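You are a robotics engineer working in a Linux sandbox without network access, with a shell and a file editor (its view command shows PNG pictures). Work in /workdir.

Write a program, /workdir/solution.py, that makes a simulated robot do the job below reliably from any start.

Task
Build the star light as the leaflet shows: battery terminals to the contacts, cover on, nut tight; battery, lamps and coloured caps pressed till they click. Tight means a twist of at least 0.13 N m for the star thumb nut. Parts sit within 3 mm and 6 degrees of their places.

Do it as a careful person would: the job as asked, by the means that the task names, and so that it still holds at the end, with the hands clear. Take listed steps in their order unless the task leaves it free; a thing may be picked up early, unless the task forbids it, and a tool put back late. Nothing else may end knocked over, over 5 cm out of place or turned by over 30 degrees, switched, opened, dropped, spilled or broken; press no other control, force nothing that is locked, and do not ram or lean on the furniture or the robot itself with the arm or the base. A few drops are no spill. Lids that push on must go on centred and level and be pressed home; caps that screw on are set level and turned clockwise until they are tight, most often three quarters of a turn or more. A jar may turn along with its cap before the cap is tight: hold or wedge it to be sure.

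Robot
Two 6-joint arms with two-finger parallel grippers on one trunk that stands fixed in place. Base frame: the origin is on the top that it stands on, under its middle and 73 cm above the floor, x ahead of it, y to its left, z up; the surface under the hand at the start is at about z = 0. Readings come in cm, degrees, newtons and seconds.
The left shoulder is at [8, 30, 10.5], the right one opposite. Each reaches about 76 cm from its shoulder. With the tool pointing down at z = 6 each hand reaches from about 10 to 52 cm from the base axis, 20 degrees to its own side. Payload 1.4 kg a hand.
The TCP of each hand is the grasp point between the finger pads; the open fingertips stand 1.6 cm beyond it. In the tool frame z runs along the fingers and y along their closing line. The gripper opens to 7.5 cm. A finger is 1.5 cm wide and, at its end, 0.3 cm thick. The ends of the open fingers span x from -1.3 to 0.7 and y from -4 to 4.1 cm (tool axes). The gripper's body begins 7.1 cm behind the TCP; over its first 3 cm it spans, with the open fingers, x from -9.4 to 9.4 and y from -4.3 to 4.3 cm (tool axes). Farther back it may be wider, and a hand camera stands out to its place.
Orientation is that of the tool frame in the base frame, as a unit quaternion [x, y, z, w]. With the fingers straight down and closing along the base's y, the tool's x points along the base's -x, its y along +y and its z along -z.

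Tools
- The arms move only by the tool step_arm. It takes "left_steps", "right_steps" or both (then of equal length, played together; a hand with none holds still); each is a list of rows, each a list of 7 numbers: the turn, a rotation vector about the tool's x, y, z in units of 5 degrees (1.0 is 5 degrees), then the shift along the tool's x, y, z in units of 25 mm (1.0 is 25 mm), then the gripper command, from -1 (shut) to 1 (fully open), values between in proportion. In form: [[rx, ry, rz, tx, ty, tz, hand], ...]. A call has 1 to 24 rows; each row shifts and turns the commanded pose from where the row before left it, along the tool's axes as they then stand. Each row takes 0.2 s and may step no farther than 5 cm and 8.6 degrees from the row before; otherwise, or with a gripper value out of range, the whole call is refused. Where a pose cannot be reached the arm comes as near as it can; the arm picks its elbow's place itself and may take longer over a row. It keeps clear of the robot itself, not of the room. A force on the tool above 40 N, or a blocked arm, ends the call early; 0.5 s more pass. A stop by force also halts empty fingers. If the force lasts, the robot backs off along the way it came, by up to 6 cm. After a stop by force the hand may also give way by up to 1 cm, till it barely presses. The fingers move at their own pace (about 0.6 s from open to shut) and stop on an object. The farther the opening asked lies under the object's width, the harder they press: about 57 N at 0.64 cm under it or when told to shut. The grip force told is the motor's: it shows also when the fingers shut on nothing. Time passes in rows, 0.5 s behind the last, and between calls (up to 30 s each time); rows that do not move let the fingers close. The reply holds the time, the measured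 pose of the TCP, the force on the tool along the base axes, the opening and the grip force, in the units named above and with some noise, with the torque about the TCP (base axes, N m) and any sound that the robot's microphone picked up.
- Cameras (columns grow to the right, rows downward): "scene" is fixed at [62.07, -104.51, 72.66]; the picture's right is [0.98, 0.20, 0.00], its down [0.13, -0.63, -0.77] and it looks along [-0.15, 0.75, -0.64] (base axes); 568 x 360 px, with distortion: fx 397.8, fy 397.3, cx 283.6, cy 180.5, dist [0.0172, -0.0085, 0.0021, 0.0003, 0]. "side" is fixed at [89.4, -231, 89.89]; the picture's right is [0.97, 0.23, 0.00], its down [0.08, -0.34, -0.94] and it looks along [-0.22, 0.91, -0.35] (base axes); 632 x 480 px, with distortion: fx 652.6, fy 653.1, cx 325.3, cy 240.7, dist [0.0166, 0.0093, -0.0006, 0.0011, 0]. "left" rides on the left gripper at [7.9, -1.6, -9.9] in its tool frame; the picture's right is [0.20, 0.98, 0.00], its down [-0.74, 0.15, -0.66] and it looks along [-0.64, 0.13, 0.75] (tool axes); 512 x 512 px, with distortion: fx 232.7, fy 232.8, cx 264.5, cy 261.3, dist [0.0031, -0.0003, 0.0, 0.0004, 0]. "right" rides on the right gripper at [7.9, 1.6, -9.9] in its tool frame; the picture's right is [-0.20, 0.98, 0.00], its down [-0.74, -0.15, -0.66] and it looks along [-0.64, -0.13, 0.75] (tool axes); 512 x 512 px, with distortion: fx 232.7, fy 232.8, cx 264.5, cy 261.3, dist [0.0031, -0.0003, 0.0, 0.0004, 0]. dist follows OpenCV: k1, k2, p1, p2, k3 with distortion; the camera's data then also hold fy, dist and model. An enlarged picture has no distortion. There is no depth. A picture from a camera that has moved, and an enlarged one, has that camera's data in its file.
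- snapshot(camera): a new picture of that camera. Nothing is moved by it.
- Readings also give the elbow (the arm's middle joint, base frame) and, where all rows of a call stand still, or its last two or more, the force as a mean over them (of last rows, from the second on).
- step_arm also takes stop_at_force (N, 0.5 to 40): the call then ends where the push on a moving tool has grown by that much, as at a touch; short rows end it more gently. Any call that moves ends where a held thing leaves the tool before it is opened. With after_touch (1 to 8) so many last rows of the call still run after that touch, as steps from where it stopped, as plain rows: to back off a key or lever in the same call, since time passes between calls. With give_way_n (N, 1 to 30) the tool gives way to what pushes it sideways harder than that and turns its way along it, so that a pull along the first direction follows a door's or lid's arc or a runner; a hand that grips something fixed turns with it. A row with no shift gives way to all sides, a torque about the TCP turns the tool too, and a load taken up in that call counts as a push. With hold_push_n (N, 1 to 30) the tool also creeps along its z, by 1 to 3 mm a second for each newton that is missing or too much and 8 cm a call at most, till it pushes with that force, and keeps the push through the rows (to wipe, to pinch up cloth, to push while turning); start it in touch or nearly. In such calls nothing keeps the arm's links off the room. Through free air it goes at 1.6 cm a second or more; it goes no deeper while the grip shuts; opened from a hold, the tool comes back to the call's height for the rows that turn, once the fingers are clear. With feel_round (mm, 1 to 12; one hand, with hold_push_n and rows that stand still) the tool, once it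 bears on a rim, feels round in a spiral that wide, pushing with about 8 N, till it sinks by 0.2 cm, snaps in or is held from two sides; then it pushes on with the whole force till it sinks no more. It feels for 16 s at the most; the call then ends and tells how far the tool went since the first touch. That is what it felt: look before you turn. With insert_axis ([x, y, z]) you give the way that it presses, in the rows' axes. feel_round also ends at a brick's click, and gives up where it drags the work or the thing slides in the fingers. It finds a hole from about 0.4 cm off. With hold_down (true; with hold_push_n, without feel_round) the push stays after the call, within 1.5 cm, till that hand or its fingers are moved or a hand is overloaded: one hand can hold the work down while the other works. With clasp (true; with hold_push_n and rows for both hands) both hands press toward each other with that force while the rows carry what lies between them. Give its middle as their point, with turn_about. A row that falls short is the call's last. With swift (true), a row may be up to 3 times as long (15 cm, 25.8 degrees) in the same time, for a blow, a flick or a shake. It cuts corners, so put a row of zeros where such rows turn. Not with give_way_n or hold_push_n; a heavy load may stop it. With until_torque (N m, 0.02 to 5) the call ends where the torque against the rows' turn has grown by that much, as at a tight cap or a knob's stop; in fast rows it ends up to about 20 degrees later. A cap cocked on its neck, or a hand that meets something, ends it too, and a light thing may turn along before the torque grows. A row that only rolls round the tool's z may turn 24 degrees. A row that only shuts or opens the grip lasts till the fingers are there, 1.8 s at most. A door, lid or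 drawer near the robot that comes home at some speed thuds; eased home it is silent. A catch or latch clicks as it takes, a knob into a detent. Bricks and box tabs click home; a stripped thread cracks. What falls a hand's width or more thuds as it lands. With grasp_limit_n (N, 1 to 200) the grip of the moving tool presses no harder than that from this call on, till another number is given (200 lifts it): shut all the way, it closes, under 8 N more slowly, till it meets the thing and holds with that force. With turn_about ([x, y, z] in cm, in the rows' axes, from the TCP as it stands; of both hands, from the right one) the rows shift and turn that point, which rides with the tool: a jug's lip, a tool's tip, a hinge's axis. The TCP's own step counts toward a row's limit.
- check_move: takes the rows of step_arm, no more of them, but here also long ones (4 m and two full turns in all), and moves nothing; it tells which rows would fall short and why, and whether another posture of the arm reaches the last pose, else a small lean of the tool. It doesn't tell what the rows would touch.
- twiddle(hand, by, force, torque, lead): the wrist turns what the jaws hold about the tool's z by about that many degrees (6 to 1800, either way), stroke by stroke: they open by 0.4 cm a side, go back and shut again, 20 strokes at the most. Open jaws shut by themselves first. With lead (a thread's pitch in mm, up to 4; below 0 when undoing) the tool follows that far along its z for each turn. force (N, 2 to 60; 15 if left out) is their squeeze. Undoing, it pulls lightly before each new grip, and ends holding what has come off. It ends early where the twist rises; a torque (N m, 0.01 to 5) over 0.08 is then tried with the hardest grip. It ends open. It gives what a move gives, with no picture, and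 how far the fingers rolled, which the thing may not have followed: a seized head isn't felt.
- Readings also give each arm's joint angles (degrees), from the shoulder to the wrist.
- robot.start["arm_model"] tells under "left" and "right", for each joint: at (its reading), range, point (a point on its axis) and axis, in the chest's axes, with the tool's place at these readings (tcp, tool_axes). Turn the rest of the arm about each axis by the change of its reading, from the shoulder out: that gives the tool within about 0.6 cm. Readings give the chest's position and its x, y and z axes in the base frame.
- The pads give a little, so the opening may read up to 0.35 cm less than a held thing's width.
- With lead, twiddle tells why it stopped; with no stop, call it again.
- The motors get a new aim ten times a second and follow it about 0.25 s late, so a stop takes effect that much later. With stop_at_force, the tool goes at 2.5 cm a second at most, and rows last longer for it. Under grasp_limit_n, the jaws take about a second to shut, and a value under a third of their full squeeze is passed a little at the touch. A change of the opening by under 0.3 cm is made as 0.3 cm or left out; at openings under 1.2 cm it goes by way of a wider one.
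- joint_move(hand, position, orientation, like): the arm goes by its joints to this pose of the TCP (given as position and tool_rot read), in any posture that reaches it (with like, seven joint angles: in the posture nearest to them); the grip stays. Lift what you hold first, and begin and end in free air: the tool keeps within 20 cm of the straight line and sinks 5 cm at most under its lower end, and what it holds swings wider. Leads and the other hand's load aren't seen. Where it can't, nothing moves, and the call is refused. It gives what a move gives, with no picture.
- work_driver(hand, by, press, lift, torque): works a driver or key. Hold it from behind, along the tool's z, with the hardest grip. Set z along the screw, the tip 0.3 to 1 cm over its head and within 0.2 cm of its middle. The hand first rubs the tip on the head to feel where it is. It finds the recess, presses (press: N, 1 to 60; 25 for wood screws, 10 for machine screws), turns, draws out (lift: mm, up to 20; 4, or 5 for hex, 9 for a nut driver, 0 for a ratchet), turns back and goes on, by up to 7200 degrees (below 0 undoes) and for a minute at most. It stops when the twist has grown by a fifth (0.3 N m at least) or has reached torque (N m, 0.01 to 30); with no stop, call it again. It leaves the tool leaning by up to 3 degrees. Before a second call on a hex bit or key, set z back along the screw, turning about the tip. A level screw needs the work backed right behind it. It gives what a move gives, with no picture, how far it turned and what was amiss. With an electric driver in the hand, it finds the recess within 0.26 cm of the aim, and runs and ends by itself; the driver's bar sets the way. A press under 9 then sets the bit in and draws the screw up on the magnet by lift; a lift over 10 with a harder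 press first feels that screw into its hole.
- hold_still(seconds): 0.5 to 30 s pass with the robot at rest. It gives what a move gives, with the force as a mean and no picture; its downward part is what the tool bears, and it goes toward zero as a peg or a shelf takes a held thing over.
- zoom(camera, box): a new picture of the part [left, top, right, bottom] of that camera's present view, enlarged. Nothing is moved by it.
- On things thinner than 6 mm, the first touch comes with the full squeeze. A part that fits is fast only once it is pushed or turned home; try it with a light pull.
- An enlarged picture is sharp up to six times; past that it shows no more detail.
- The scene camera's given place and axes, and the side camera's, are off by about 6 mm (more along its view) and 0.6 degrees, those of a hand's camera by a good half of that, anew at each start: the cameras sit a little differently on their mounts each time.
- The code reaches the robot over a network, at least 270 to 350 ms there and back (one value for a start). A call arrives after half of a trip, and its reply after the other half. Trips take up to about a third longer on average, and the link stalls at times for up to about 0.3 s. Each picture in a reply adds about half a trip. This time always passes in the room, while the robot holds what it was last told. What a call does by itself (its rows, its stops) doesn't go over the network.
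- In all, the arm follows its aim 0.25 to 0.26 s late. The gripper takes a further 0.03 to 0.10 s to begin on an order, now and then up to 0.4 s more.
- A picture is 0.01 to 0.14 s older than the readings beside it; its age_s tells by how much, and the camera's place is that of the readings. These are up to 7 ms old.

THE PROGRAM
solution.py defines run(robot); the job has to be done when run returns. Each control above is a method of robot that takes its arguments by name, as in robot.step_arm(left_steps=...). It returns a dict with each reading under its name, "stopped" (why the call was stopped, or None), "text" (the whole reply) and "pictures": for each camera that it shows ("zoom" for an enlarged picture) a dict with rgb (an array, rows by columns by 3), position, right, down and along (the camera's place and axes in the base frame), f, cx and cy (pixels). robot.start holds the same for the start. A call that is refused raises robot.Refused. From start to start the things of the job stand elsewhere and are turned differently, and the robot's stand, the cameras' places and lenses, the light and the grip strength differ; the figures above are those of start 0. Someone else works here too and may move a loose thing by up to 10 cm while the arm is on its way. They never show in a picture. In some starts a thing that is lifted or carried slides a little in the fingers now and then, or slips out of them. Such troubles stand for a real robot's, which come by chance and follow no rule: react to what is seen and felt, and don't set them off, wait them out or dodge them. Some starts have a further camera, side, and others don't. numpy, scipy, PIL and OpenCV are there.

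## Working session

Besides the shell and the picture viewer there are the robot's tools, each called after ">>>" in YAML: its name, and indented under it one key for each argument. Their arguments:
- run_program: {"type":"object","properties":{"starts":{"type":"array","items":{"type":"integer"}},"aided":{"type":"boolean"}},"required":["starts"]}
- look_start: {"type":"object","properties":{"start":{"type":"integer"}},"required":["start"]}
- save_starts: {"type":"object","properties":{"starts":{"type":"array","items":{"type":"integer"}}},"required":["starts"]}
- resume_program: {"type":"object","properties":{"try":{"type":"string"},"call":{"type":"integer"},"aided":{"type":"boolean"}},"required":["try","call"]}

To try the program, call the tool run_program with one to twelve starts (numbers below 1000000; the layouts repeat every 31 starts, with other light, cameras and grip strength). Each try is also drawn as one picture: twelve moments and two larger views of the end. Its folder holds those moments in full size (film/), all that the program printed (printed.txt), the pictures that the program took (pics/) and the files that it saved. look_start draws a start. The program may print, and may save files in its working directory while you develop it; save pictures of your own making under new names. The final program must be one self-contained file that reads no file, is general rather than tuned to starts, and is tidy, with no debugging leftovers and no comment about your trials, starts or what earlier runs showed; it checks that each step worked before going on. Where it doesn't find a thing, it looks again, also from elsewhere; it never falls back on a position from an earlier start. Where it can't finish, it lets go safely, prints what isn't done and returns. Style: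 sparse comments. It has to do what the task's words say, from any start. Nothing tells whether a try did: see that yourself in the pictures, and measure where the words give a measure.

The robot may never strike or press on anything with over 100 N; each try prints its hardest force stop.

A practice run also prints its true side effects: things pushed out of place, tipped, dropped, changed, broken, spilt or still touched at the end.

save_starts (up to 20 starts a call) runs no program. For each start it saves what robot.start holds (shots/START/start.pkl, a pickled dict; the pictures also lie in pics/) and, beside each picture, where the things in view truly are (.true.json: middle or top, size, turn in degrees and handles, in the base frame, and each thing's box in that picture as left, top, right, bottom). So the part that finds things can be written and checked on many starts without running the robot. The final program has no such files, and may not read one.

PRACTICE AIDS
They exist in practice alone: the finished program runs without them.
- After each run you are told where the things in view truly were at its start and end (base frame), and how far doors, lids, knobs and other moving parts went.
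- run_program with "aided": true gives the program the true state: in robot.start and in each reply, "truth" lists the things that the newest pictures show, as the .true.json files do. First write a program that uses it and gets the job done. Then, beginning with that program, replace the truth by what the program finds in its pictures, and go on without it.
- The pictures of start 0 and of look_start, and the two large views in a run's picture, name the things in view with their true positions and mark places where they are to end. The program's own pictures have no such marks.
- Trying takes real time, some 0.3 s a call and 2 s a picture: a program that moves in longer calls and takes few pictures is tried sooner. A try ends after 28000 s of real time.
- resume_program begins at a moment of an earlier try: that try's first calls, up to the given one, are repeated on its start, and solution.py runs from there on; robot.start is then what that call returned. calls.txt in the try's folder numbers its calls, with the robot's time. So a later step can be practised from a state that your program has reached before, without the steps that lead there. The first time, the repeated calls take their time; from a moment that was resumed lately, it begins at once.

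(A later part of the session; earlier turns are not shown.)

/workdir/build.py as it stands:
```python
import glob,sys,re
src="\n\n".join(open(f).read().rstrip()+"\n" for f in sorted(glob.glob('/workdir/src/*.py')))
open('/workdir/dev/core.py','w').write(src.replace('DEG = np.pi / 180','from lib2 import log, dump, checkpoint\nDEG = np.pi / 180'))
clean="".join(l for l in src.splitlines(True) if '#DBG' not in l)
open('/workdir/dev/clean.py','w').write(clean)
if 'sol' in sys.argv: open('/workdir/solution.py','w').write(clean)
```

```bash
cd /workdir && ./L 053_start423 | grep -v "lower\|  dip \|CHECKP\|fingers" | tail -45 | cut -c1-200; echo ------; ./L 053_start392 | grep -v "lower\|  dip \|CHECKP\|fingers" | tail -30 | cut -c1-200; cat dev/wrap_full.py; cat dev/wrap_mast.py
```

```text
[43 108s] CHOOSE cover [4.47]
[48 137s] confirm battery 0.41 0.68 [ -2.94 0.88 0.74 -92.53 43.35 -15.55] [-35.17 5.12 1.32] [0.3 0.05 0.95]
[49 137s] confirm lamp 0.31 0.33 [ 0.23 -0.18 0.17 0.67 1.44 0.02] [-38.56 -12.21 0.53] [-1. -0.03 0.02]
[50 137s] confirm cover 0.9 0.9 [-0.15 0.12 -0.02 0.04 0.01 -0.08] [-26.34 -3.91 1.99] [-0. -0.02 1. ]
[50 137s] plan cover 3.0 open 5.6 width 4.0 True tool z [-0.01 -0.02 -1. ] y [-0.4 -0.92 0.02] [-0.16 -0.13 0.06 0.2 -0.21 0.1 ]
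[54 156s] at grip [-0. -0.03 0.01] [0.01 0.57 0.04] [ 0.3 -0.5 1.8]
[55 158s] closed 3.91 4.0 21.4 [ 0.03 0.07 -0.05]
[56 160s] bring cover [2.74] [ 0.01 0. -1. ]
[60 166s] in hand cover 0.74 0.67 [ 0.07 0.01 0.11 0.04 -0.07 -0.14] at [-0.01 0.01 1.38]
[62 166s] sight 0.73 572 [-0.04 0.14 -0.14 -0.25 -0.16 0.09]
[66 172s] dip [ 0.04 0.08 -0. ] 0.4
[67 174s] dip [-0.02 0.04 0. ] 0.35
[68 176s] STOP step_arm stopped in row 5 (right hand): the force on the tool changed by as much as was asked; the commanded pose now lies on the row's line, as far along as the tool got
[68 176s] dipped [-0. -0.01 1.01] 1.01 [-4.4 -1.8 -0.6]
[69 178s] sunk [-0.09 -0. -0.08] 0.06 [1.1 1.6 5. ]
[74 182s] sight 0.76 669 [-0. 0.09 -0.12 -0.23 -0.21 -0.01]
[74 182s] sits cover 0.91 0.87 [-0.13 -0.06 -0.11 -0.05 0.52 0.55]
[74 182s] CHOOSE lamp [30.16]
[78 206s] confirm lamp 0.0 0.0 [0. 0. 0. 0. 0. 0.] [-25.34 -9.91 1.68] [-1. -0. 0.]
[79 206s] cand lamp [-20.27 -5.13 1.67] lamp 0.6 3
[80 206s] confirm lamp 0.62 0.62 [ 0.03 0.14 -0.06 -2.62 0.88 -0.16] [-38.68 -12.3 0.48] [-1. -0.04 0.01]
[80 206s] plan lamp 33.8 open 3.92 width 2.32 False tool z [-0.15 -0.42 -0.89] y [-0.97 0.23 0.05] [ 0.16 0.1 0.03 0.14 0.02 -0.28]
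[84 231s] at grip [-0.09 0.1 0.09] [ 0.87 -0.14 -0.56] [1.3 1.1 1.3]
[85 233s] deep [-0.12 0.07 -0.39] [ 2.3 -0.2 8.4]
[87 236s] deep [ 0.05 -0.04 -0.39] [3.9 2. 4.5]
[88 238s] closed 0.0 2.32 16.3 [ 0.08 0.07 -0.43]
[88 238s] TROUBLE the lamp was not gripped
[93 246s] survey [39.31 16.24 92.25 80.46 55.82 62.71] ['lamp']
[94 246s] cand lamp [-38.08 -13.09 1.67] lamp 0.67 3
[94 246s] CHOOSE lamp [inf]
[95 270s] shove lamp inf None
[95 270s] TROUBLE no grip on the lamp
[99 276s] survey [39.31 16.24 92.25 80.46 55.82 62.71] ['lamp']
[100 276s] cand lamp [-37.98 -12.97 1.67] lamp 0.62 3
[100 276s] CHOOSE lamp [37.29]
[104 294s] confirm lamp 0.52 0.53 [-0.06 0.28 0.01 1.54 1.52 0.05] [-38.57 -13.3 0.87] [-1. -0.05 0.05]
[104 294s] plan lamp 37.3 open 4.19 width 2.59 False tool z [-0.36 -0.39 -0.85] y [-0.72 0.7 -0.01] [ 0.23 0.22 -0.01 0. 0. 0. ]
[108 316s] at grip [ 0.08 0.1 -0.03] [ 0.21 -0.46 -0.13] [ 0.4 -0.2 2. ]
[109 318s] deep [-0.07 0.02 -0.86] [ 2.8 -1.3 9.3]
[111 322s] deep [-0.2 0.13 -0.9 ] [ 2.2 -2.7 4.9]
[112 323s] closed 1.52 2.59 26.5 [-0.03 0.25 -0.89]
[113 325s] set down lamp 7.2 [-28. -9. 2.4] [0. 0. 1.] [-0.73 0.39 -0.56] [0. 0. 1.]
------
[68 170s] in hand cover 0.75 0.73 [ 0.06 0.03 0.09 -0.29 -0.18 0.48] at [-0.06 0.03 1.51]
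[70 170s] sight 0.73 650 [ 0.08 0.12 -0.16 -0.13 0.22 -0.03]
[74 177s] dip [ 0.09 0.03 -0. ] 0.56
[75 178s] dip [-0.01 0.03 0. ] 0.49
[76 180s] dipped [ 0.01 -0.04 1.06] 1.19 [-3.2 -1.5 4.8]
[77 182s] sunk [ 0.01 -0.03 1.03] 1.18 [-1.6 -0.7 5.7]
[78 187s] STOP step_arm stopped in row 3 (right hand): it sank and bears again, or is held from two sides; the commanded pose is now the measured one
[78 187s] felt [ 0.01 -0.02 -0.06] -0.04 [-1.2 -0.6 0.7]
[83 192s] sight 0.79 694 [ 0.2 0.05 -0.08 0.05 0.2 -0.36]
[83 192s] sits cover 0.92 0.89 [-0.11 -0.04 -0.1 -0.44 0.86 1.2 ]
[83 192s] CHOOSE lamp [27.01]
[87 212s] confirm lamp 0.62 0.62 [-0.06 0.37 -0.03 -1.42 1.55 0.07] [-38.63 -12.23 0.78] [-1. -0.02 0.07]
[87 212s] plan lamp 30.9 open 4.44 width 2.84 False tool z [-0.34 -0.41 -0.85] y [-0.78 0.63 0. ] [-0.15 0.19 -0.19 0.36 0. -0.57]
[91 228s] at grip [-0.01 -0.01 -0.03] [ 0.33 -0.45 -0.14] [0.5 0.5 0.7]
[92 230s] deep [-0.14 0.01 -0.66] [ 8.2 2.9 11.6]
[94 234s] deep [-0.18 -0.04 -0.61] [ 4.4 -1.9 4.1]
[95 236s] closed 2.05 2.84 32.8 [-0.28 -0.14 -0.61]
[96 237s] set down lamp 2.6 [-19. -5. 1.68] [-1. 0. 0.] [ 0.46 -0.05 -0.89] [-0.98 -0.17 0. ]
[97 243s] STOP step_arm stopped in row 19 (right hand): the held thing left the tool; the commanded pose is now the measured one
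[97 243s] TROUBLE stopped on the way: stopped in row 19 (right hand): the held thing left the tool; the commanded pose is now the measured one
[98 244s] STOP step_arm stopped in row 1 (right hand): the held thing left the tool; the commanded pose is now the measured one
[102 249s] survey [ 57.98 10.56 86.01 83.66 89.85 -41.23] ['lamp']
[103 249s] cand lamp [-11.19 -0.47 1.67] lamp 0.66 2
[103 249s] CHOOSE lamp [19.96]
[107 263s] confirm lamp 0.57 0.6 [ 0.11 -0.04 0.11 0.63 -0.42 0.08] [-10.84 -0.51 1.59] [-0.94 -0.35 -0.02]
[107 263s] plan lamp 19.3 open 3.68 width 2.98 False tool z [ 0.37 0.46 -0.81] y [-0.8 0.6 -0.02] [-0.07 0.12 0.05 -0.07 -0. -0.09]
[111 276s] at grip [0.05 0.09 0.01] [-0.31 0.83 -0.5 ] [0.2 0.8 1.8]
[112 278s] deep [ 0.03 0.1 -0.33] [-1. -0.4 2.3]
[113 279s] closed 2.9 2.98 32.2 [-0.1 0.16 -0.29]
[114 281s] set down lamp 1.4 [-19. -5. 1.68] [-1. 0. 0.] [ 0.05 -0.06 -1. ] [-0.94 0.34 0. ]
import sys; sys.path.insert(0,'/workdir/dev')
from exp import *
import core
def run(robot):
    core.run(Rec(robot))
import sys; sys.path.insert(0,'/workdir/dev')
from exp import *
def run(robot):
    b=begin(robot,Builder);b.complete([b.parts[1]])
    l=[p for p in b.parts if p.kind is LAMP and p.body]
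    p=min(l,key=lambda p:norm(apply(b.arm.kit,p.body.p)[:2]));x=apply(b.arm.kit,p.body.p);c=b.plan(p,b.space(p)).cost
    n=0;t=b.robot.clock
    for _ in range(16):
        try:
            b.current=p;b.advance([p]);checkpoint(b)
            if b.held is p: b.set_down()
            if p.times_laid: break
        except Trouble as e: log('TROUBLE',e);print('  trouble',e);n+=1;p.failures+=1;b.recover()
        if n>4: break
    print('lamp',x,round(c,1),'laid',p.times_laid,'troubles',n,'time',round(b.robot.clock-t))
```

```bash
cd /workdir && python3 build.py && python3 dev/lint.py; awk 'length>120' dev/clean.py | wc -l; cp dev/wrap_full.py solution.py; python3 -c "
for s in (233,247,516,498,502,503,507,510,511,513,520,523,526): print(s, s%31)"
```

```text
['    return np.concatenate([rgb[..., ::2] / total - 1 / 3, 0.06 * np.log(total)], -1)', '            size = np.log(stats[k, cv2.CC_STAT_AREA] / view.scale(point) ** 2 / (1.3 * kind.radius ** 2))', '                print(f"Setback: {trouble}.")', '        print(f"Stopped: {trouble}.")', '    print(f"Not fitted: {\', \'.join(left)}." if left else "The star light is built.")']
0
233 16
247 30
516 20
498 2
502 6
503 7
507 11
510 14
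511 15
513 17
520 24
523 27
526 30
```

>>> run_program:
  starts: [233,247,516,498,502,503,507,510,511,513,520,523]

```text
start 233: the program ran to its end; ended at 1605 s after 847 calls; force stops 0; side effects: none; picture: runs/054_start233/film.png
truly, at the start (base frame, cm): star battery cover middle [16.6, -14.4, 1.9], turned 43.0 degrees; block battery middle [22.1, -5.2, 1.8], turned 168.0 degrees; star thumb nut middle [18.1, 3.0, 1.6], turned -168.0 degrees; push-in lamp middle [11.4, -7.2, 1.7], turned -8.0 degrees; red lamp cap middle [70.4, -48.5, 1.9], turned 4.0 degrees; push-in lamp middle [41.3, 12.7, 0.8], turned -153.0 degrees; green lamp cap middle [61.0, -19.6, 3.2], turned -45.0 degrees; push-in lamp middle [26.4, 11.5, 1.7], turned 32.0 degrees; yellow lamp cap middle [60.8, -32.1, 2.8], turned 155.0 degrees; push-in lamp middle [24.5, 5.0, 1.7], turned 21.0 degrees; blue lamp cap middle [72.2, -27.5, 2.8], turned -157.0 degrees; push-in lamp middle [21.4, 8.0, 1.7], turned -129.0 degrees; pink lamp cap middle [54.5, -49.3, 2.8], turned -179.0 degrees; star light case middle [43.6, -17.2, 3.3], turned -45.0 degrees; star light kit board middle [43.3, -17.5, 1.1], turned -45.0 degrees; kraft party bag middle [46.3, 19.4, 5.9]
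truly, at the end (base frame, cm): star battery cover middle [42.7, -18.2, 3.6], turned -44.0 degrees; block battery middle [42.0, -17.5, 3.4], turned -44.0 degrees; star thumb nut middle [44.7, -20.1, 5.5], turned -32.0 degrees; push-in lamp middle [34.0, -19.6, 4.2], turned 131.0 degrees; red lamp cap middle [48.8, -11.9, 4.8], turned -149.0 degrees; push-in lamp middle [38.6, -10.4, 4.2], turned 40.0 degrees; green lamp cap middle [50.6, -22.1, 4.8], turned -6.0 degrees; push-in lamp middle [41.4, -26.9, 4.2], turned -59.0 degrees; yellow lamp cap middle [41.4, -26.9, 4.8], turned -163.0 degrees; push-in lamp middle [50.6, -22.1, 4.2], turned -79.0 degrees; blue lamp cap middle [34.0, -19.6, 4.8], turned 72.0 degrees; push-in lamp middle [48.8, -11.9, 4.2], turned 140.0 degrees; pink lamp cap middle [38.6, -10.4, 4.8], turned 75.0 degrees; star light case middle [43.7, -17.1, 3.3], turned -44.0 degrees; star light kit board middle [43.4, -17.5, 1.1], turned -45.0 degrees; favour box middle [10.5, 58.1, 3.3], turned 50.0 degrees
Setback: the battery has moved.
The star light is built.

start 247: the program ran to its end; ended at 1563 s after 822 calls; force stops 0; side effects: none; picture: runs/054_start247/film.png
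truly, at the start (base frame, cm): star battery cover middle [17.7, 5.9, 2.0], turned 145.0 degrees; block battery middle [32.6, 1.8, 1.8], turned 119.0 degrees; star thumb nut middle [29.3, 7.1, 1.6], turned -58.0 degrees; push-in lamp middle [40.5, 4.8, 1.7], turned -167.0 degrees; red lamp cap middle [61.0, -39.0, 2.8], turned 111.0 degrees; push-in lamp middle [23.7, 15.3, 0.8], turned 130.0 degrees; green lamp cap middle [60.3, -29.7, 2.8], turned 172.0 degrees; push-in lamp middle [31.8, 14.2, 1.7], turned -65.0 degrees; yellow lamp cap middle [58.9, -55.9, 1.9], turned 102.0 degrees; push-in lamp middle [25.5, 3.1, 1.7], turned -85.0 degrees; blue lamp cap middle [48.9, -44.7, 2.8], turned -58.0 degrees; push-in lamp middle [18.4, -2.8, 1.7], turned -98.0 degrees; pink lamp cap middle [74.0, -32.8, 2.8], turned 146.0 degrees; kraft party bag middle [44.7, 22.7, 5.9]; star light case middle [43.6, -17.2, 3.3], turned -45.0 degrees; star light kit board middle [43.3, -17.5, 1.1], turned -45.0 degrees
truly, at the end (base frame, cm): star battery cover middle [42.7, -18.2, 3.6], turned -45.0 degrees; block battery middle [42.1, -17.5, 3.4], turned -45.0 degrees; star thumb nut middle [44.8, -20.1, 5.5], turned 21.0 degrees; push-in lamp middle [38.7, -10.4, 4.2], turned 140.0 degrees; red lamp cap middle [48.9, -11.9, 4.8], turned 139.0 degrees; push-in lamp middle [34.1, -19.6, 4.2], turned -80.0 degrees; green lamp cap middle [50.6, -22.1, 4.8], turned -179.0 degrees; push-in lamp middle [41.5, -26.9, 4.2], turned -129.0 degrees; yellow lamp cap middle [41.5, -26.9, 4.8], turned 65.0 degrees; push-in lamp middle [48.9, -11.9, 4.2], turned -31.0 degrees; blue lamp cap middle [34.1, -19.6, 4.8], turned 40.0 degrees; push-in lamp middle [50.6, -22.1, 4.2], turned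 -108.0 degrees; pink lamp cap middle [38.7, -10.4, 4.8], turned 126.0 degrees; star light case middle [43.8, -17.1, 3.3], turned -45.0 degrees; star light kit board middle [43.4, -17.5, 1.1], turned -45.0 degrees; favour box middle [10.5, 58.1, 3.3], turned 50.0 degrees
The star light is built.

start 516: the program ran to its end; ended at 1673 s after 899 calls; force stops 0; side effects: none; picture: runs/054_start516/film.png
truly, at the start (base frame, cm): star battery cover middle [21.1, -2.7, 2.1], turned -69.0 degrees; block battery middle [21.3, 9.9, 1.5], turned -57.0 degrees; star thumb nut middle [19.9, -12.8, 1.6], turned -132.0 degrees; push-in lamp middle [14.4, -10.2, 1.7], turned -61.0 degrees; red lamp cap middle [64.4, -28.8, 2.8], turned 166.0 degrees; push-in lamp middle [26.6, 10.4, 1.7], turned -55.0 degrees; green lamp cap middle [75.0, -45.9, 1.9], turned 48.0 degrees; push-in lamp middle [29.9, -4.4, 1.7], turned 28.0 degrees; yellow lamp cap middle [72.9, -32.6, 2.8], turned -81.0 degrees; push-in lamp middle [6.4, 0.1, 0.8], turned 156.0 degrees; blue lamp cap middle [56.5, -43.3, 2.8], turned -61.0 degrees; push-in lamp middle [17.6, -7.4, 1.7], turned -22.0 degrees; pink lamp cap middle [48.5, -42.3, 2.8], turned 161.0 degrees; kraft party bag middle [44.5, 21.2, 5.9]; star light case middle [43.6, -17.2, 3.3], turned -45.0 degrees; star light kit board middle [43.3, -17.5, 1.1], turned -45.0 degrees
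truly, at the end (base frame, cm): star battery cover middle [42.6, -18.3, 3.6], turned -45.0 degrees; block battery middle [41.9, -17.6, 3.4], turned -44.0 degrees; star thumb nut middle [44.6, -20.2, 5.5], turned -123.0 degrees; push-in lamp middle [50.4, -22.2, 4.2], turned -69.0 degrees; red lamp cap middle [48.8, -12.0, 4.8], turned 140.0 degrees; push-in lamp middle [38.6, -10.4, 4.2], turned 157.0 degrees; green lamp cap middle [50.4, -22.2, 4.8], turned 62.0 degrees; push-in lamp middle [48.8, -12.0, 4.2], turned -70.0 degrees; yellow lamp cap middle [41.2, -26.9, 4.8], turned 159.0 degrees; push-in lamp middle [41.2, -26.9, 4.2], turned 180.0 degrees; blue lamp cap middle [33.9, -19.6, 4.8], turned 38.0 degrees; push-in lamp middle [33.9, -19.6, 4.2], turned 107.0 degrees; pink lamp cap middle [38.6, -10.4, 4.8], turned 54.0 degrees; star light case middle [43.7, -17.2, 3.3], turned -45.0 degrees; star light kit board middle [43.4, -17.4, 1.1], turned -45.0 degrees; favour box middle [10.5, 58.1, 3.3], turned 50.0 degrees
Setback: the lamp is not home.
The star light is built.

start 498: the program ran to its end; ended at 1453 s after 823 calls; force stops 0; side effects: none; picture: runs/054_start498/film.png
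truly, at the start (base frame, cm): star battery cover middle [18.6, 3.2, 2.1], turned -34.0 degrees; block battery middle [26.7, -5.3, 1.8], turned -32.0 degrees; star thumb nut middle [32.0, -2.5, 1.6], turned 29.0 degrees; push-in lamp middle [24.0, 9.8, 1.7], turned -137.0 degrees; red lamp cap middle [68.1, -49.6, 1.9], turned -13.0 degrees; push-in lamp middle [14.5, -6.5, 1.7], turned -98.0 degrees; green lamp cap middle [73.9, -33.6, 2.8], turned -52.0 degrees; push-in lamp middle [31.3, 5.3, 1.7], turned -7.0 degrees; yellow lamp cap middle [65.8, -29.6, 2.8], turned -68.0 degrees; push-in lamp middle [29.3, 15.5, 1.7], turned -147.0 degrees; blue lamp cap middle [54.8, -49.4, 2.8], turned 169.0 degrees; push-in lamp middle [37.9, 14.3, 0.8], turned -130.0 degrees; pink lamp cap middle [66.8, -21.9, 2.8], turned -133.0 degrees; kraft party bag middle [46.3, 19.4, 5.9]; star light case middle [43.6, -17.2, 3.3], turned -45.0 degrees; star light kit board middle [43.3, -17.5, 1.1], turned -45.0 degrees
truly, at the end (base frame, cm): star battery cover middle [42.6, -18.2, 3.6], turned -45.0 degrees; block battery middle [42.0, -17.5, 3.4], turned -46.0 degrees; star thumb nut middle [44.6, -20.1, 5.5], turned -179.0 degrees; push-in lamp middle [34.0, -19.5, 4.2], turned 132.0 degrees; red lamp cap middle [48.9, -11.9, 4.8], turned -133.0 degrees; push-in lamp middle [50.5, -22.2, 4.2], turned -79.0 degrees; green lamp cap middle [50.5, -22.2, 4.8], turned 157.0 degrees; yellow lamp cap middle [41.3, -26.9, 4.8], turned 175.0 degrees; push-in lamp middle [38.7, -10.3, 4.2], turned -86.0 degrees; blue lamp cap middle [34.0, -19.5, 4.8], turned 177.0 degrees; push-in lamp middle [41.3, -26.9, 4.2], turned 72.0 degrees; pink lamp cap middle [38.7, -10.3, 4.8],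 turned 60.0 degrees; star light case middle [43.7, -17.1, 3.3], turned -45.0 degrees; star light kit board middle [43.4, -17.4, 1.1], turned -45.0 degrees; favour box middle [10.5, 58.2, 3.3], turned 50.0 degrees; favour box middle [4.2, 51.7, 3.3], turned 42.0 degrees
Setback: the lamp was not gripped.
The star light is built.

start 502: the program ran to its end; ended at 1788 s after 929 calls; force stops 1, the hardest at 40 N; side effects: none; picture: runs/054_start502/film.png
truly, at the start (base frame, cm): star battery cover middle [24.1, 7.0, 2.1], turned 116.0 degrees; block battery middle [13.3, -12.0, 1.4], turned 151.0 degrees; star thumb nut middle [25.0, -3.0, 1.6], turned 138.0 degrees; push-in lamp middle [12.6, -4.5, 1.7], turned -59.0 degrees; red lamp cap middle [63.3, -57.8, 1.9], turned 15.0 degrees; push-in lamp middle [25.0, 17.4, 0.8], turned -35.0 degrees; green lamp cap middle [71.2, -31.6, 2.8], turned -125.0 degrees; push-in lamp middle [20.7, -14.1, 1.7], turned -81.0 degrees; yellow lamp cap middle [65.6, -39.8, 2.8], turned 65.0 degrees; push-in lamp middle [31.3, 3.7, 1.7], turned -32.0 degrees; blue lamp cap middle [47.2, -41.3, 2.8], turned 32.0 degrees; push-in lamp middle [41.4, 11.5, 0.8], turned -175.0 degrees; pink lamp cap middle [61.3, -31.2, 2.8], turned -70.0 degrees; kraft party bag middle [45.3, 22.7, 5.9]; star light case middle [43.6, -17.2, 3.3], turned -45.0 degrees; star light kit board middle [43.3, -17.5, 1.1], turned -45.0 degrees
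truly, at the end (base frame, cm): star battery cover middle [42.6, -18.3, 3.6], turned -46.0 degrees; block battery middle [41.9, -17.6, 3.4], turned -45.0 degrees; star thumb nut middle [44.5, -20.3, 5.5], turned -86.0 degrees; push-in lamp middle [50.4, -22.3, 4.2], turned -80.0 degrees; red lamp cap middle [48.8, -12.0, 4.8], turned -87.0 degrees; push-in lamp middle [38.5, -10.5, 4.2], turned -68.0 degrees; green lamp cap middle [50.4, -22.3, 4.8], turned 179.0 degrees; push-in lamp middle [33.9, -19.7, 4.2], turned 147.0 degrees; yellow lamp cap middle [41.2, -27.0, 4.8], turned -174.0 degrees; push-in lamp middle [48.8, -12.0, 4.2], turned -15.0 degrees; blue lamp cap middle [33.9, -19.7, 4.8], turned 37.0 degrees; push-in lamp middle [41.2, -27.0, 4.2], turned 67.0 degrees; pink lamp cap middle [38.5, -10.5, 4.8], turned 29.0 degrees; star light case middle [43.6, -17.2, 3.3], turned -45.0 degrees; star light kit board middle [43.4, -17.5, 1.1], turned -45.0 degrees; favour box middle [10.5, 58.2, 3.3], turned 50.0 degrees
Setback: the pink cap did not go in.
Setback: the pink cap did not go in.
Setback: the pink cap did not go in.
The star light is built.

start 503: the program ran to its end; ended at 1571 s after 895 calls; force stops 0; side effects: none; picture: runs/054_start503/film.png
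truly, at the start (base frame, cm): star battery cover middle [20.0, 7.6, 2.0], turned -64.0 degrees; block battery middle [22.5, -4.2, 1.8], turned 49.0 degrees; star thumb nut middle [17.4, -12.6, 1.6], turned 95.0 degrees; push-in lamp middle [7.4, 0.8, 0.8], turned -49.0 degrees; red lamp cap middle [63.1, -45.4, 2.8], turned 158.0 degrees; push-in lamp middle [12.2, -8.4, 1.7], turned 126.0 degrees; green lamp cap middle [55.3, -33.3, 2.8], turned 83.0 degrees; push-in lamp middle [17.1, -3.8, 1.7], turned 59.0 degrees; yellow lamp cap middle [63.4, -32.8, 2.8], turned 121.0 degrees; push-in lamp middle [21.8, -10.5, 1.7], turned 30.0 degrees; blue lamp cap middle [70.9, -34.8, 2.8], turned 175.0 degrees; push-in lamp middle [26.1, 9.0, 1.7], turned -45.0 degrees; pink lamp cap middle [53.1, -43.2, 2.8], turned 29.0 degrees; star light case middle [43.6, -17.2, 3.3], turned -45.0 degrees; star light kit board middle [43.3, -17.5, 1.1], turned -45.0 degrees; kraft party bag middle [46.3, 19.4, 5.9]
truly, at the end (base frame, cm): star battery cover middle [42.6, -18.1, 3.6], turned -44.0 degrees; block battery middle [42.0, -17.5, 3.4], turned -45.0 degrees; star thumb nut middle [44.6, -20.1, 5.5], turned 108.0 degrees; push-in lamp middle [41.2, -26.9, 4.2], turned -133.0 degrees; red lamp cap middle [48.8, -11.9, 4.8], turned 143.0 degrees; push-in lamp middle [38.6, -10.3, 4.2], turned 143.0 degrees; green lamp cap middle [50.5, -22.2, 4.8], turned 175.0 degrees; push-in lamp middle [48.8, -11.9, 4.2], turned -22.0 degrees; yellow lamp cap middle [41.2, -26.9, 4.8], turned -175.0 degrees; push-in lamp middle [33.9, -19.6, 4.2], turned 131.0 degrees; blue lamp cap middle [33.9, -19.6, 4.8], turned -160.0 degrees; push-in lamp middle [50.5, -22.2, 4.2], turned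 171.0 degrees; pink lamp cap middle [38.6, -10.3, 4.8], turned 134.0 degrees; star light case middle [43.7, -17.1, 3.3], turned -45.0 degrees; star light kit board middle [43.4, -17.4, 1.1], turned -45.0 degrees; favour box middle [10.5, 58.1, 3.3], turned 50.0 degrees
The star light is built.

start 507: the program ran to its end; ended at 1843 s after 987 calls; force stops 0; side effects: none; picture: runs/054_start507/film.png
truly, at the start (base frame, cm): star battery cover middle [26.4, 1.6, 2.1], turned -45.0 degrees; block battery middle [18.1, 6.7, 1.5], turned 11.0 degrees; star thumb nut middle [32.8, 15.1, 1.6], turned -141.0 degrees; push-in lamp middle [13.2, 2.4, 0.8], turned 115.0 degrees; red lamp cap middle [73.9, -40.2, 2.3], turned -9.0 degrees; push-in lamp middle [17.0, -7.5, 1.7], turned 6.0 degrees; green lamp cap middle [48.4, -41.9, 2.8], turned 81.0 degrees; push-in lamp middle [40.5, 13.4, 0.8], turned -129.0 degrees; yellow lamp cap middle [62.7, -28.1, 2.8], turned -19.0 degrees; push-in lamp middle [29.9, -6.2, 1.7], turned -73.0 degrees; blue lamp cap middle [56.8, -41.1, 2.8], turned 111.0 degrees; push-in lamp middle [30.2, 3.7, 1.7], turned -55.0 degrees; pink lamp cap middle [58.3, -48.2, 2.8], turned -140.0 degrees; kraft party bag middle [45.8, 23.2, 6.5]; star light case middle [43.6, -17.2, 3.3], turned -45.0 degrees; star light kit board middle [43.3, -17.5, 1.1], turned -45.0 degrees
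truly, at the end (base frame, cm): star battery cover middle [42.6, -18.3, 3.6], turned -44.0 degrees; block battery middle [42.0, -17.7, 3.4], turned -45.0 degrees; star thumb nut middle [44.6, -20.3, 5.5], turned 18.0 degrees; push-in lamp middle [41.2, -27.0, 4.2], turned 128.0 degrees; red lamp cap middle [48.9, -12.1, 4.8], turned 27.0 degrees; push-in lamp middle [48.9, -12.1, 4.2], turned 126.0 degrees; green lamp cap middle [50.5, -22.4, 4.8], turned -165.0 degrees; push-in lamp middle [38.7, -10.5, 4.2], turned 138.0 degrees; yellow lamp cap middle [41.2, -27.0, 4.8], turned 175.0 degrees; push-in lamp middle [50.5, -22.4, 4.2], turned -83.0 degrees; blue lamp cap middle [34.0, -19.7, 4.8], turned 59.0 degrees; pink lamp cap middle [38.7, -10.5, 4.8], turned 60.0 degrees; star light case middle [43.7, -17.3, 3.3], turned -45.0 degrees; star light kit board middle [43.4, -17.5, 1.1], turned -45.0 degrees; favour box middle [10.5, 58.2, 3.3], turned 50.0 degrees; favour box middle [4.2, 51.6, 3.3], turned 42.0 degrees
truly, parts that move: car drawer slides from 0 (shut) to 375 (open) mm: 0 at the start, 0 to 0 on the way, 0 at the end
Setback: the battery slipped out.
Setback: the green cap does not sit right.
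The star light is built.

start 510: the program ran to its end; ended at 1698 s after 916 calls; force stops 0; side effects: none; picture: runs/054_start510/film.png
truly, at the start (base frame, cm): star battery cover middle [19.9, 1.7, 2.1], turned -39.0 degrees; block battery middle [18.1, -11.0, 1.8], turned 114.0 degrees; star thumb nut middle [26.0, 4.0, 1.6], turned 88.0 degrees; push-in lamp middle [28.8, -1.9, 1.7], turned -71.0 degrees; red lamp cap middle [50.1, -46.0, 2.8], turned 138.0 degrees; push-in lamp middle [34.1, 16.2, 0.8], turned 9.0 degrees; green lamp cap middle [78.9, -42.9, 1.9], turned 68.0 degrees; push-in lamp middle [38.0, 7.4, 1.7], turned -142.0 degrees; yellow lamp cap middle [58.1, -43.5, 2.8], turned -141.0 degrees; push-in lamp middle [10.4, -2.7, 1.7], turned -64.0 degrees; blue lamp cap middle [69.1, -27.5, 2.8], turned 54.0 degrees; push-in lamp middle [60.5, -26.8, 1.7], turned -98.0 degrees; pink lamp cap middle [60.2, -57.6, 1.9], turned -2.0 degrees; kraft party bag middle [46.3, 19.4, 5.9]; favour jar lid middle [57.6, 8.1, 8.1], turned 135.0 degrees; favour jar middle [57.6, 8.1, 4.3], turned 135.0 degrees
truly, at the end (base frame, cm): star battery cover middle [42.5, -18.2, 3.6], turned -44.0 degrees; block battery middle [41.9, -17.5, 3.4], turned -46.0 degrees; star thumb nut middle [44.5, -20.1, 5.5], turned -125.0 degrees; push-in lamp middle [48.7, -11.9, 4.2], turned -166.0 degrees; red lamp cap middle [48.7, -11.9, 4.8], turned 101.0 degrees; push-in lamp middle [41.2, -26.9, 4.2], turned 3.0 degrees; green lamp cap middle [50.4, -22.1, 4.8], turned -17.0 degrees; push-in lamp middle [38.5, -10.3, 4.2], turned 135.0 degrees; yellow lamp cap middle [41.2, -26.9, 4.8], turned 174.0 degrees; push-in lamp middle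 [33.8, -19.6, 4.2], turned 129.0 degrees; blue lamp cap middle [33.8, -19.6, 4.8], turned 40.0 degrees; push-in lamp middle [50.4, -22.1, 4.2], turned -81.0 degrees; pink lamp cap middle [38.5, -10.3, 4.8], turned -176.0 degrees; star light case middle [43.6, -17.1, 3.3], turned -45.0 degrees; star light kit board middle [43.4, -17.4, 1.1], turned -45.0 degrees; favour box middle [10.5, 58.2, 3.3], turned 50.0 degrees
The star light is built.

start 511: the program ran to its end; ended at 1665 s after 923 calls; force stops 0; side effects: none; picture: runs/054_start511/film.png
truly, at the start (base frame, cm): star battery cover middle [25.4, 7.3, 2.1], turned -5.0 degrees; block battery middle [13.3, -5.1, 1.8], turned -104.0 degrees; star thumb nut middle [32.0, -1.1, 1.6], turned -69.0 degrees; push-in lamp middle [21.1, -5.7, 1.7], turned -14.0 degrees; red lamp cap middle [54.1, -48.9, 2.8], turned -59.0 degrees; push-in lamp middle [32.5, 14.5, 1.7], turned -54.0 degrees; green lamp cap middle [61.0, -19.6, 3.2], turned -45.0 degrees; push-in lamp middle [19.0, -9.3, 1.7], turned -117.0 degrees; yellow lamp cap middle [71.6, -35.0, 2.8], turned -92.0 degrees; push-in lamp middle [44.2, 11.2, 0.8], turned -132.0 degrees; blue lamp cap middle [53.9, -35.9, 2.8], turned 145.0 degrees; push-in lamp middle [35.6, 1.1, 1.7], turned -25.0 degrees; pink lamp cap middle [65.0, -36.6, 2.8], turned 47.0 degrees; star light case middle [43.6, -17.2, 3.3], turned -45.0 degrees; star light kit board middle [43.3, -17.5, 1.1], turned -45.0 degrees; kraft party bag middle [46.3, 19.4, 5.9]
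truly, at the end (base frame, cm): star battery cover middle [42.7, -18.3, 3.6], turned -43.0 degrees; block battery middle [42.1, -17.8, 3.4], turned -42.0 degrees; star thumb nut middle [44.8, -20.3, 5.5], turned 48.0 degrees; push-in lamp middle [48.9, -12.0, 4.2], turned -10.0 degrees; red lamp cap middle [48.9, -12.0, 4.8], turned 32.0 degrees; push-in lamp middle [38.6, -10.6, 4.2], turned 160.0 degrees; green lamp cap middle [50.7, -22.2, 4.8], turned -90.0 degrees; push-in lamp middle [50.7, -22.2, 4.2], turned -176.0 degrees; yellow lamp cap middle [41.6, -27.1, 4.8], turned 166.0 degrees; push-in lamp middle [41.6, -27.1, 4.2], turned -81.0 degrees; blue lamp cap middle [34.1, -20.0, 4.8], turned 40.0 degrees; push-in lamp middle [34.1, -20.0, 4.2], turned 130.0 degrees; pink lamp cap middle [38.6, -10.6, 4.8], turned 134.0 degrees; star light case middle [43.8, -17.3, 3.3], turned -44.0 degrees; star light kit board middle [43.4, -17.5, 1.1], turned -45.0 degrees; favour jar lid middle [57.6, 8.1, 8.1], turned 135.0 degrees
Setback: stopped on the way: stopped in row 1 (right hand): the held thing left the tool; the commanded pose is now the measured one.
Setback: the lamp is not home.
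Setback: the lamp is not home.
Setback: the lamp was not gripped.
The star light is built.

start 513: the program ran to its end; ended at 1579 s after 895 calls; force stops 0; side effects: none; picture: runs/054_start513/film.png
truly, at the start (base frame, cm): star battery cover middle [23.8, -7.8, 2.1], turned -162.0 degrees; block battery middle [4.2, -14.1, 1.8], turned -78.0 degrees; star thumb nut middle [14.4, -6.3, 1.6], turned -164.0 degrees; push-in lamp middle [23.5, 7.5, 1.7], turned 52.0 degrees; red lamp cap middle [40.6, -49.1, 2.8], turned -91.0 degrees; push-in lamp middle [34.3, 3.0, 0.8], turned -65.0 degrees; green lamp cap middle [64.7, -41.7, 2.8], turned -113.0 degrees; push-in lamp middle [8.1, -5.6, 1.7], turned -104.0 degrees; yellow lamp cap middle [53.9, -45.9, 2.8], turned -89.0 degrees; push-in lamp middle [15.5, -11.9, 1.7], turned -74.0 degrees; blue lamp cap middle [68.6, -36.4, 2.8], turned -40.0 degrees; push-in lamp middle [8.9, -17.9, 1.7], turned 60.0 degrees; pink lamp cap middle [52.3, -35.6, 2.8], turned -135.0 degrees; kraft party bag middle [39.2, 12.4, 5.9]; favour jar lid middle [50.6, 1.1, 8.1], turned 135.0 degrees; favour jar middle [50.6, 1.1, 4.3], turned 135.0 degrees
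truly, at the end (base frame, cm): star battery cover middle [35.5, -25.3, 3.6], turned -45.0 degrees; block battery middle [35.0, -24.6, 3.4], turned -44.0 degrees; star thumb nut middle [37.6, -27.2, 5.5], turned -23.0 degrees; red lamp cap middle [41.8, -19.0, 4.8], turned 25.0 degrees; push-in lamp middle [41.8, -19.0, 4.2], turned -168.0 degrees; green lamp cap middle [43.5, -29.2, 4.8], turned 174.0 degrees; push-in lamp middle [31.6, -17.4, 4.2], turned 140.0 degrees; yellow lamp cap middle [34.3, -33.9, 4.8], turned 166.0 degrees; push-in lamp middle [26.9, -26.7, 4.2], turned -121.0 degrees; blue lamp cap middle [26.9, -26.7, 4.8], turned 20.0 degrees; push-in lamp middle [43.5, -29.2, 4.2], turned -110.0 degrees; pink lamp cap middle [31.6, -17.4, 4.8], turned 68.0 degrees; star light case middle [36.7, -24.2, 3.3], turned -45.0 degrees; star light kit board middle [36.3, -24.5, 1.1], turned -45.0 degrees; favour box middle [3.0, 51.4, 3.3], turned 48.0 degrees; favour jar lid middle [50.6, 1.1, 8.1], turned 135.0 degrees
Setback: stopped on the way: stopped in row 6 (right hand): the held thing left the tool; the commanded pose is now the measured one.
The star light is built.

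start 520: the program ran to its end; ended at 1740 s after 943 calls; force stops 0; side effects: none; picture: runs/054_start520/film.png
truly, at the start (base frame, cm): star battery cover middle [15.4, -10.9, 2.1], turned 39.0 degrees; block battery middle [22.0, -6.0, 1.8], turned 156.0 degrees; star thumb nut middle [10.5, -6.9, 1.6], turned 130.0 degrees; push-in lamp middle [22.7, 9.1, 1.7], turned -130.0 degrees; red lamp cap middle [66.4, -24.2, 2.8], turned 36.0 degrees; push-in lamp middle [41.8, 6.4, 1.7], turned 104.0 degrees; green lamp cap middle [63.2, -55.7, 1.9], turned 133.0 degrees; push-in lamp middle [32.8, 12.5, 1.7], turned 68.0 degrees; yellow lamp cap middle [73.0, -27.2, 2.8], turned -25.0 degrees; push-in lamp middle [19.0, 1.8, 1.7], turned -59.0 degrees; blue lamp cap middle [74.5, -44.9, 1.9], turned 33.0 degrees; push-in lamp middle [32.7, -39.3, 0.8], turned -129.0 degrees; pink lamp cap middle [59.7, -29.3, 2.8], turned 75.0 degrees; kraft party bag middle [45.7, 22.7, 6.7]; star light case middle [43.6, -17.2, 3.3], turned -45.0 degrees; star light kit board middle [43.3, -17.5, 1.1], turned -45.0 degrees
truly, at the end (base frame, cm): star battery cover middle [42.7, -18.0, 3.6], turned -45.0 degrees; block battery middle [42.2, -17.3, 3.4], turned -46.0 degrees; star thumb nut middle [44.8, -20.0, 5.5], turned -122.0 degrees; push-in lamp middle [50.6, -22.0, 4.2], turned -109.0 degrees; red lamp cap middle [49.1, -11.8, 4.8], turned 70.0 degrees; push-in lamp middle [34.1, -19.3, 4.2], turned 104.0 degrees; green lamp cap middle [50.6, -22.0, 4.8], turned -66.0 degrees; push-in lamp middle [38.9, -10.1, 4.2], turned 76.0 degrees; yellow lamp cap middle [41.4, -26.6, 4.8], turned 127.0 degrees; blue lamp cap middle [34.1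, -19.3, 4.8], turned 20.0 degrees; pink lamp cap middle [38.9, -10.1, 4.8], turned 17.0 degrees; star light case middle [43.9, -16.9, 3.3], turned -45.0 degrees; star light kit board middle [43.4, -17.4, 1.1], turned -45.0 degrees; favour box middle [10.5, 58.4, 3.3], turned 49.0 degrees; favour box middle [4.2, 51.9, 3.3], turned 42.0 degrees; basket middle [0.3, 56.3, 8.3], turned 44.0 degrees
truly, parts that move: car drawer slides from 0 (shut) to 375 (open) mm: 0 at the start, 0 to 0 on the way, 0 at the end
Setback: the lamp has moved.
The star light is built.

start 523: the program ran to its end; ended at 1727 s after 935 calls; force stops 0; side effects: none; picture: runs/054_start523/film.png
truly, at the start (base frame, cm): star battery cover middle [22.8, -5.0, 2.1], turned 50.0 degrees; block battery middle [17.5, -12.7, 1.8], turned 46.0 degrees; star thumb nut middle [16.0, -8.9, 1.6], turned 45.0 degrees; push-in lamp middle [33.3, 10.3, 0.8], turned 58.0 degrees; red lamp cap middle [57.6, -47.7, 2.8], turned 101.0 degrees; push-in lamp middle [21.1, 5.4, 1.7], turned -67.0 degrees; green lamp cap middle [65.3, -42.9, 2.8], turned 35.0 degrees; push-in lamp middle [19.1, 12.0, 0.8], turned -33.0 degrees; yellow lamp cap middle [48.6, -49.1, 2.8], turned -157.0 degrees; push-in lamp middle [37.6, 2.1, 1.7], turned 179.0 degrees; blue lamp cap middle [61.0, -26.4, 2.8], turned -144.0 degrees; push-in lamp middle [30.1, 16.6, 0.8], turned -110.0 degrees; pink lamp cap middle [57.8, -37.1, 2.8], turned 111.0 degrees; kraft party bag middle [42.8, 15.9, 5.9]; favour jar lid middle [54.1, 4.6, 8.1], turned 135.0 degrees; favour jar middle [54.1, 4.6, 4.3], turned 135.0 degrees
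truly, at the end (base frame, cm): star battery cover middle [39.0, -21.8, 3.6], turned -45.0 degrees; block battery middle [38.4, -21.1, 3.4], turned -46.0 degrees; star thumb nut middle [41.0, -23.7, 5.5], turned -164.0 degrees; push-in lamp middle [37.6, -30.4, 4.2], turned -50.0 degrees; red lamp cap middle [45.3, -15.5, 4.8], turned 90.0 degrees; push-in lamp middle [45.3, -15.5, 4.2], turned -161.0 degrees; green lamp cap middle [46.9, -25.7, 4.8], turned 13.0 degrees; push-in lamp middle [30.3, -23.1, 4.2], turned -170.0 degrees; yellow lamp cap middle [37.6, -30.4, 4.8], turned 169.0 degrees; push-in lamp middle [46.9, -25.7, 4.2], turned -111.0 degrees; blue lamp cap middle [30.3, -23.1, 4.8], turned 166.0 degrees; push-in lamp middle [35.0, -13.9, 4.2], turned 163.0 degrees; pink lamp cap middle [35.0, -13.9, 4.8], turned 53.0 degrees; star light case middle [40.1, -20.7, 3.3], turned -45.0 degrees; star light kit board middle [39.8, -21.0, 1.1], turned -45.0 degrees; favour box middle [6.8, 54.6, 3.3], turned 47.0 degrees
Setback: the green cap was not gripped.
The star light is built.
```

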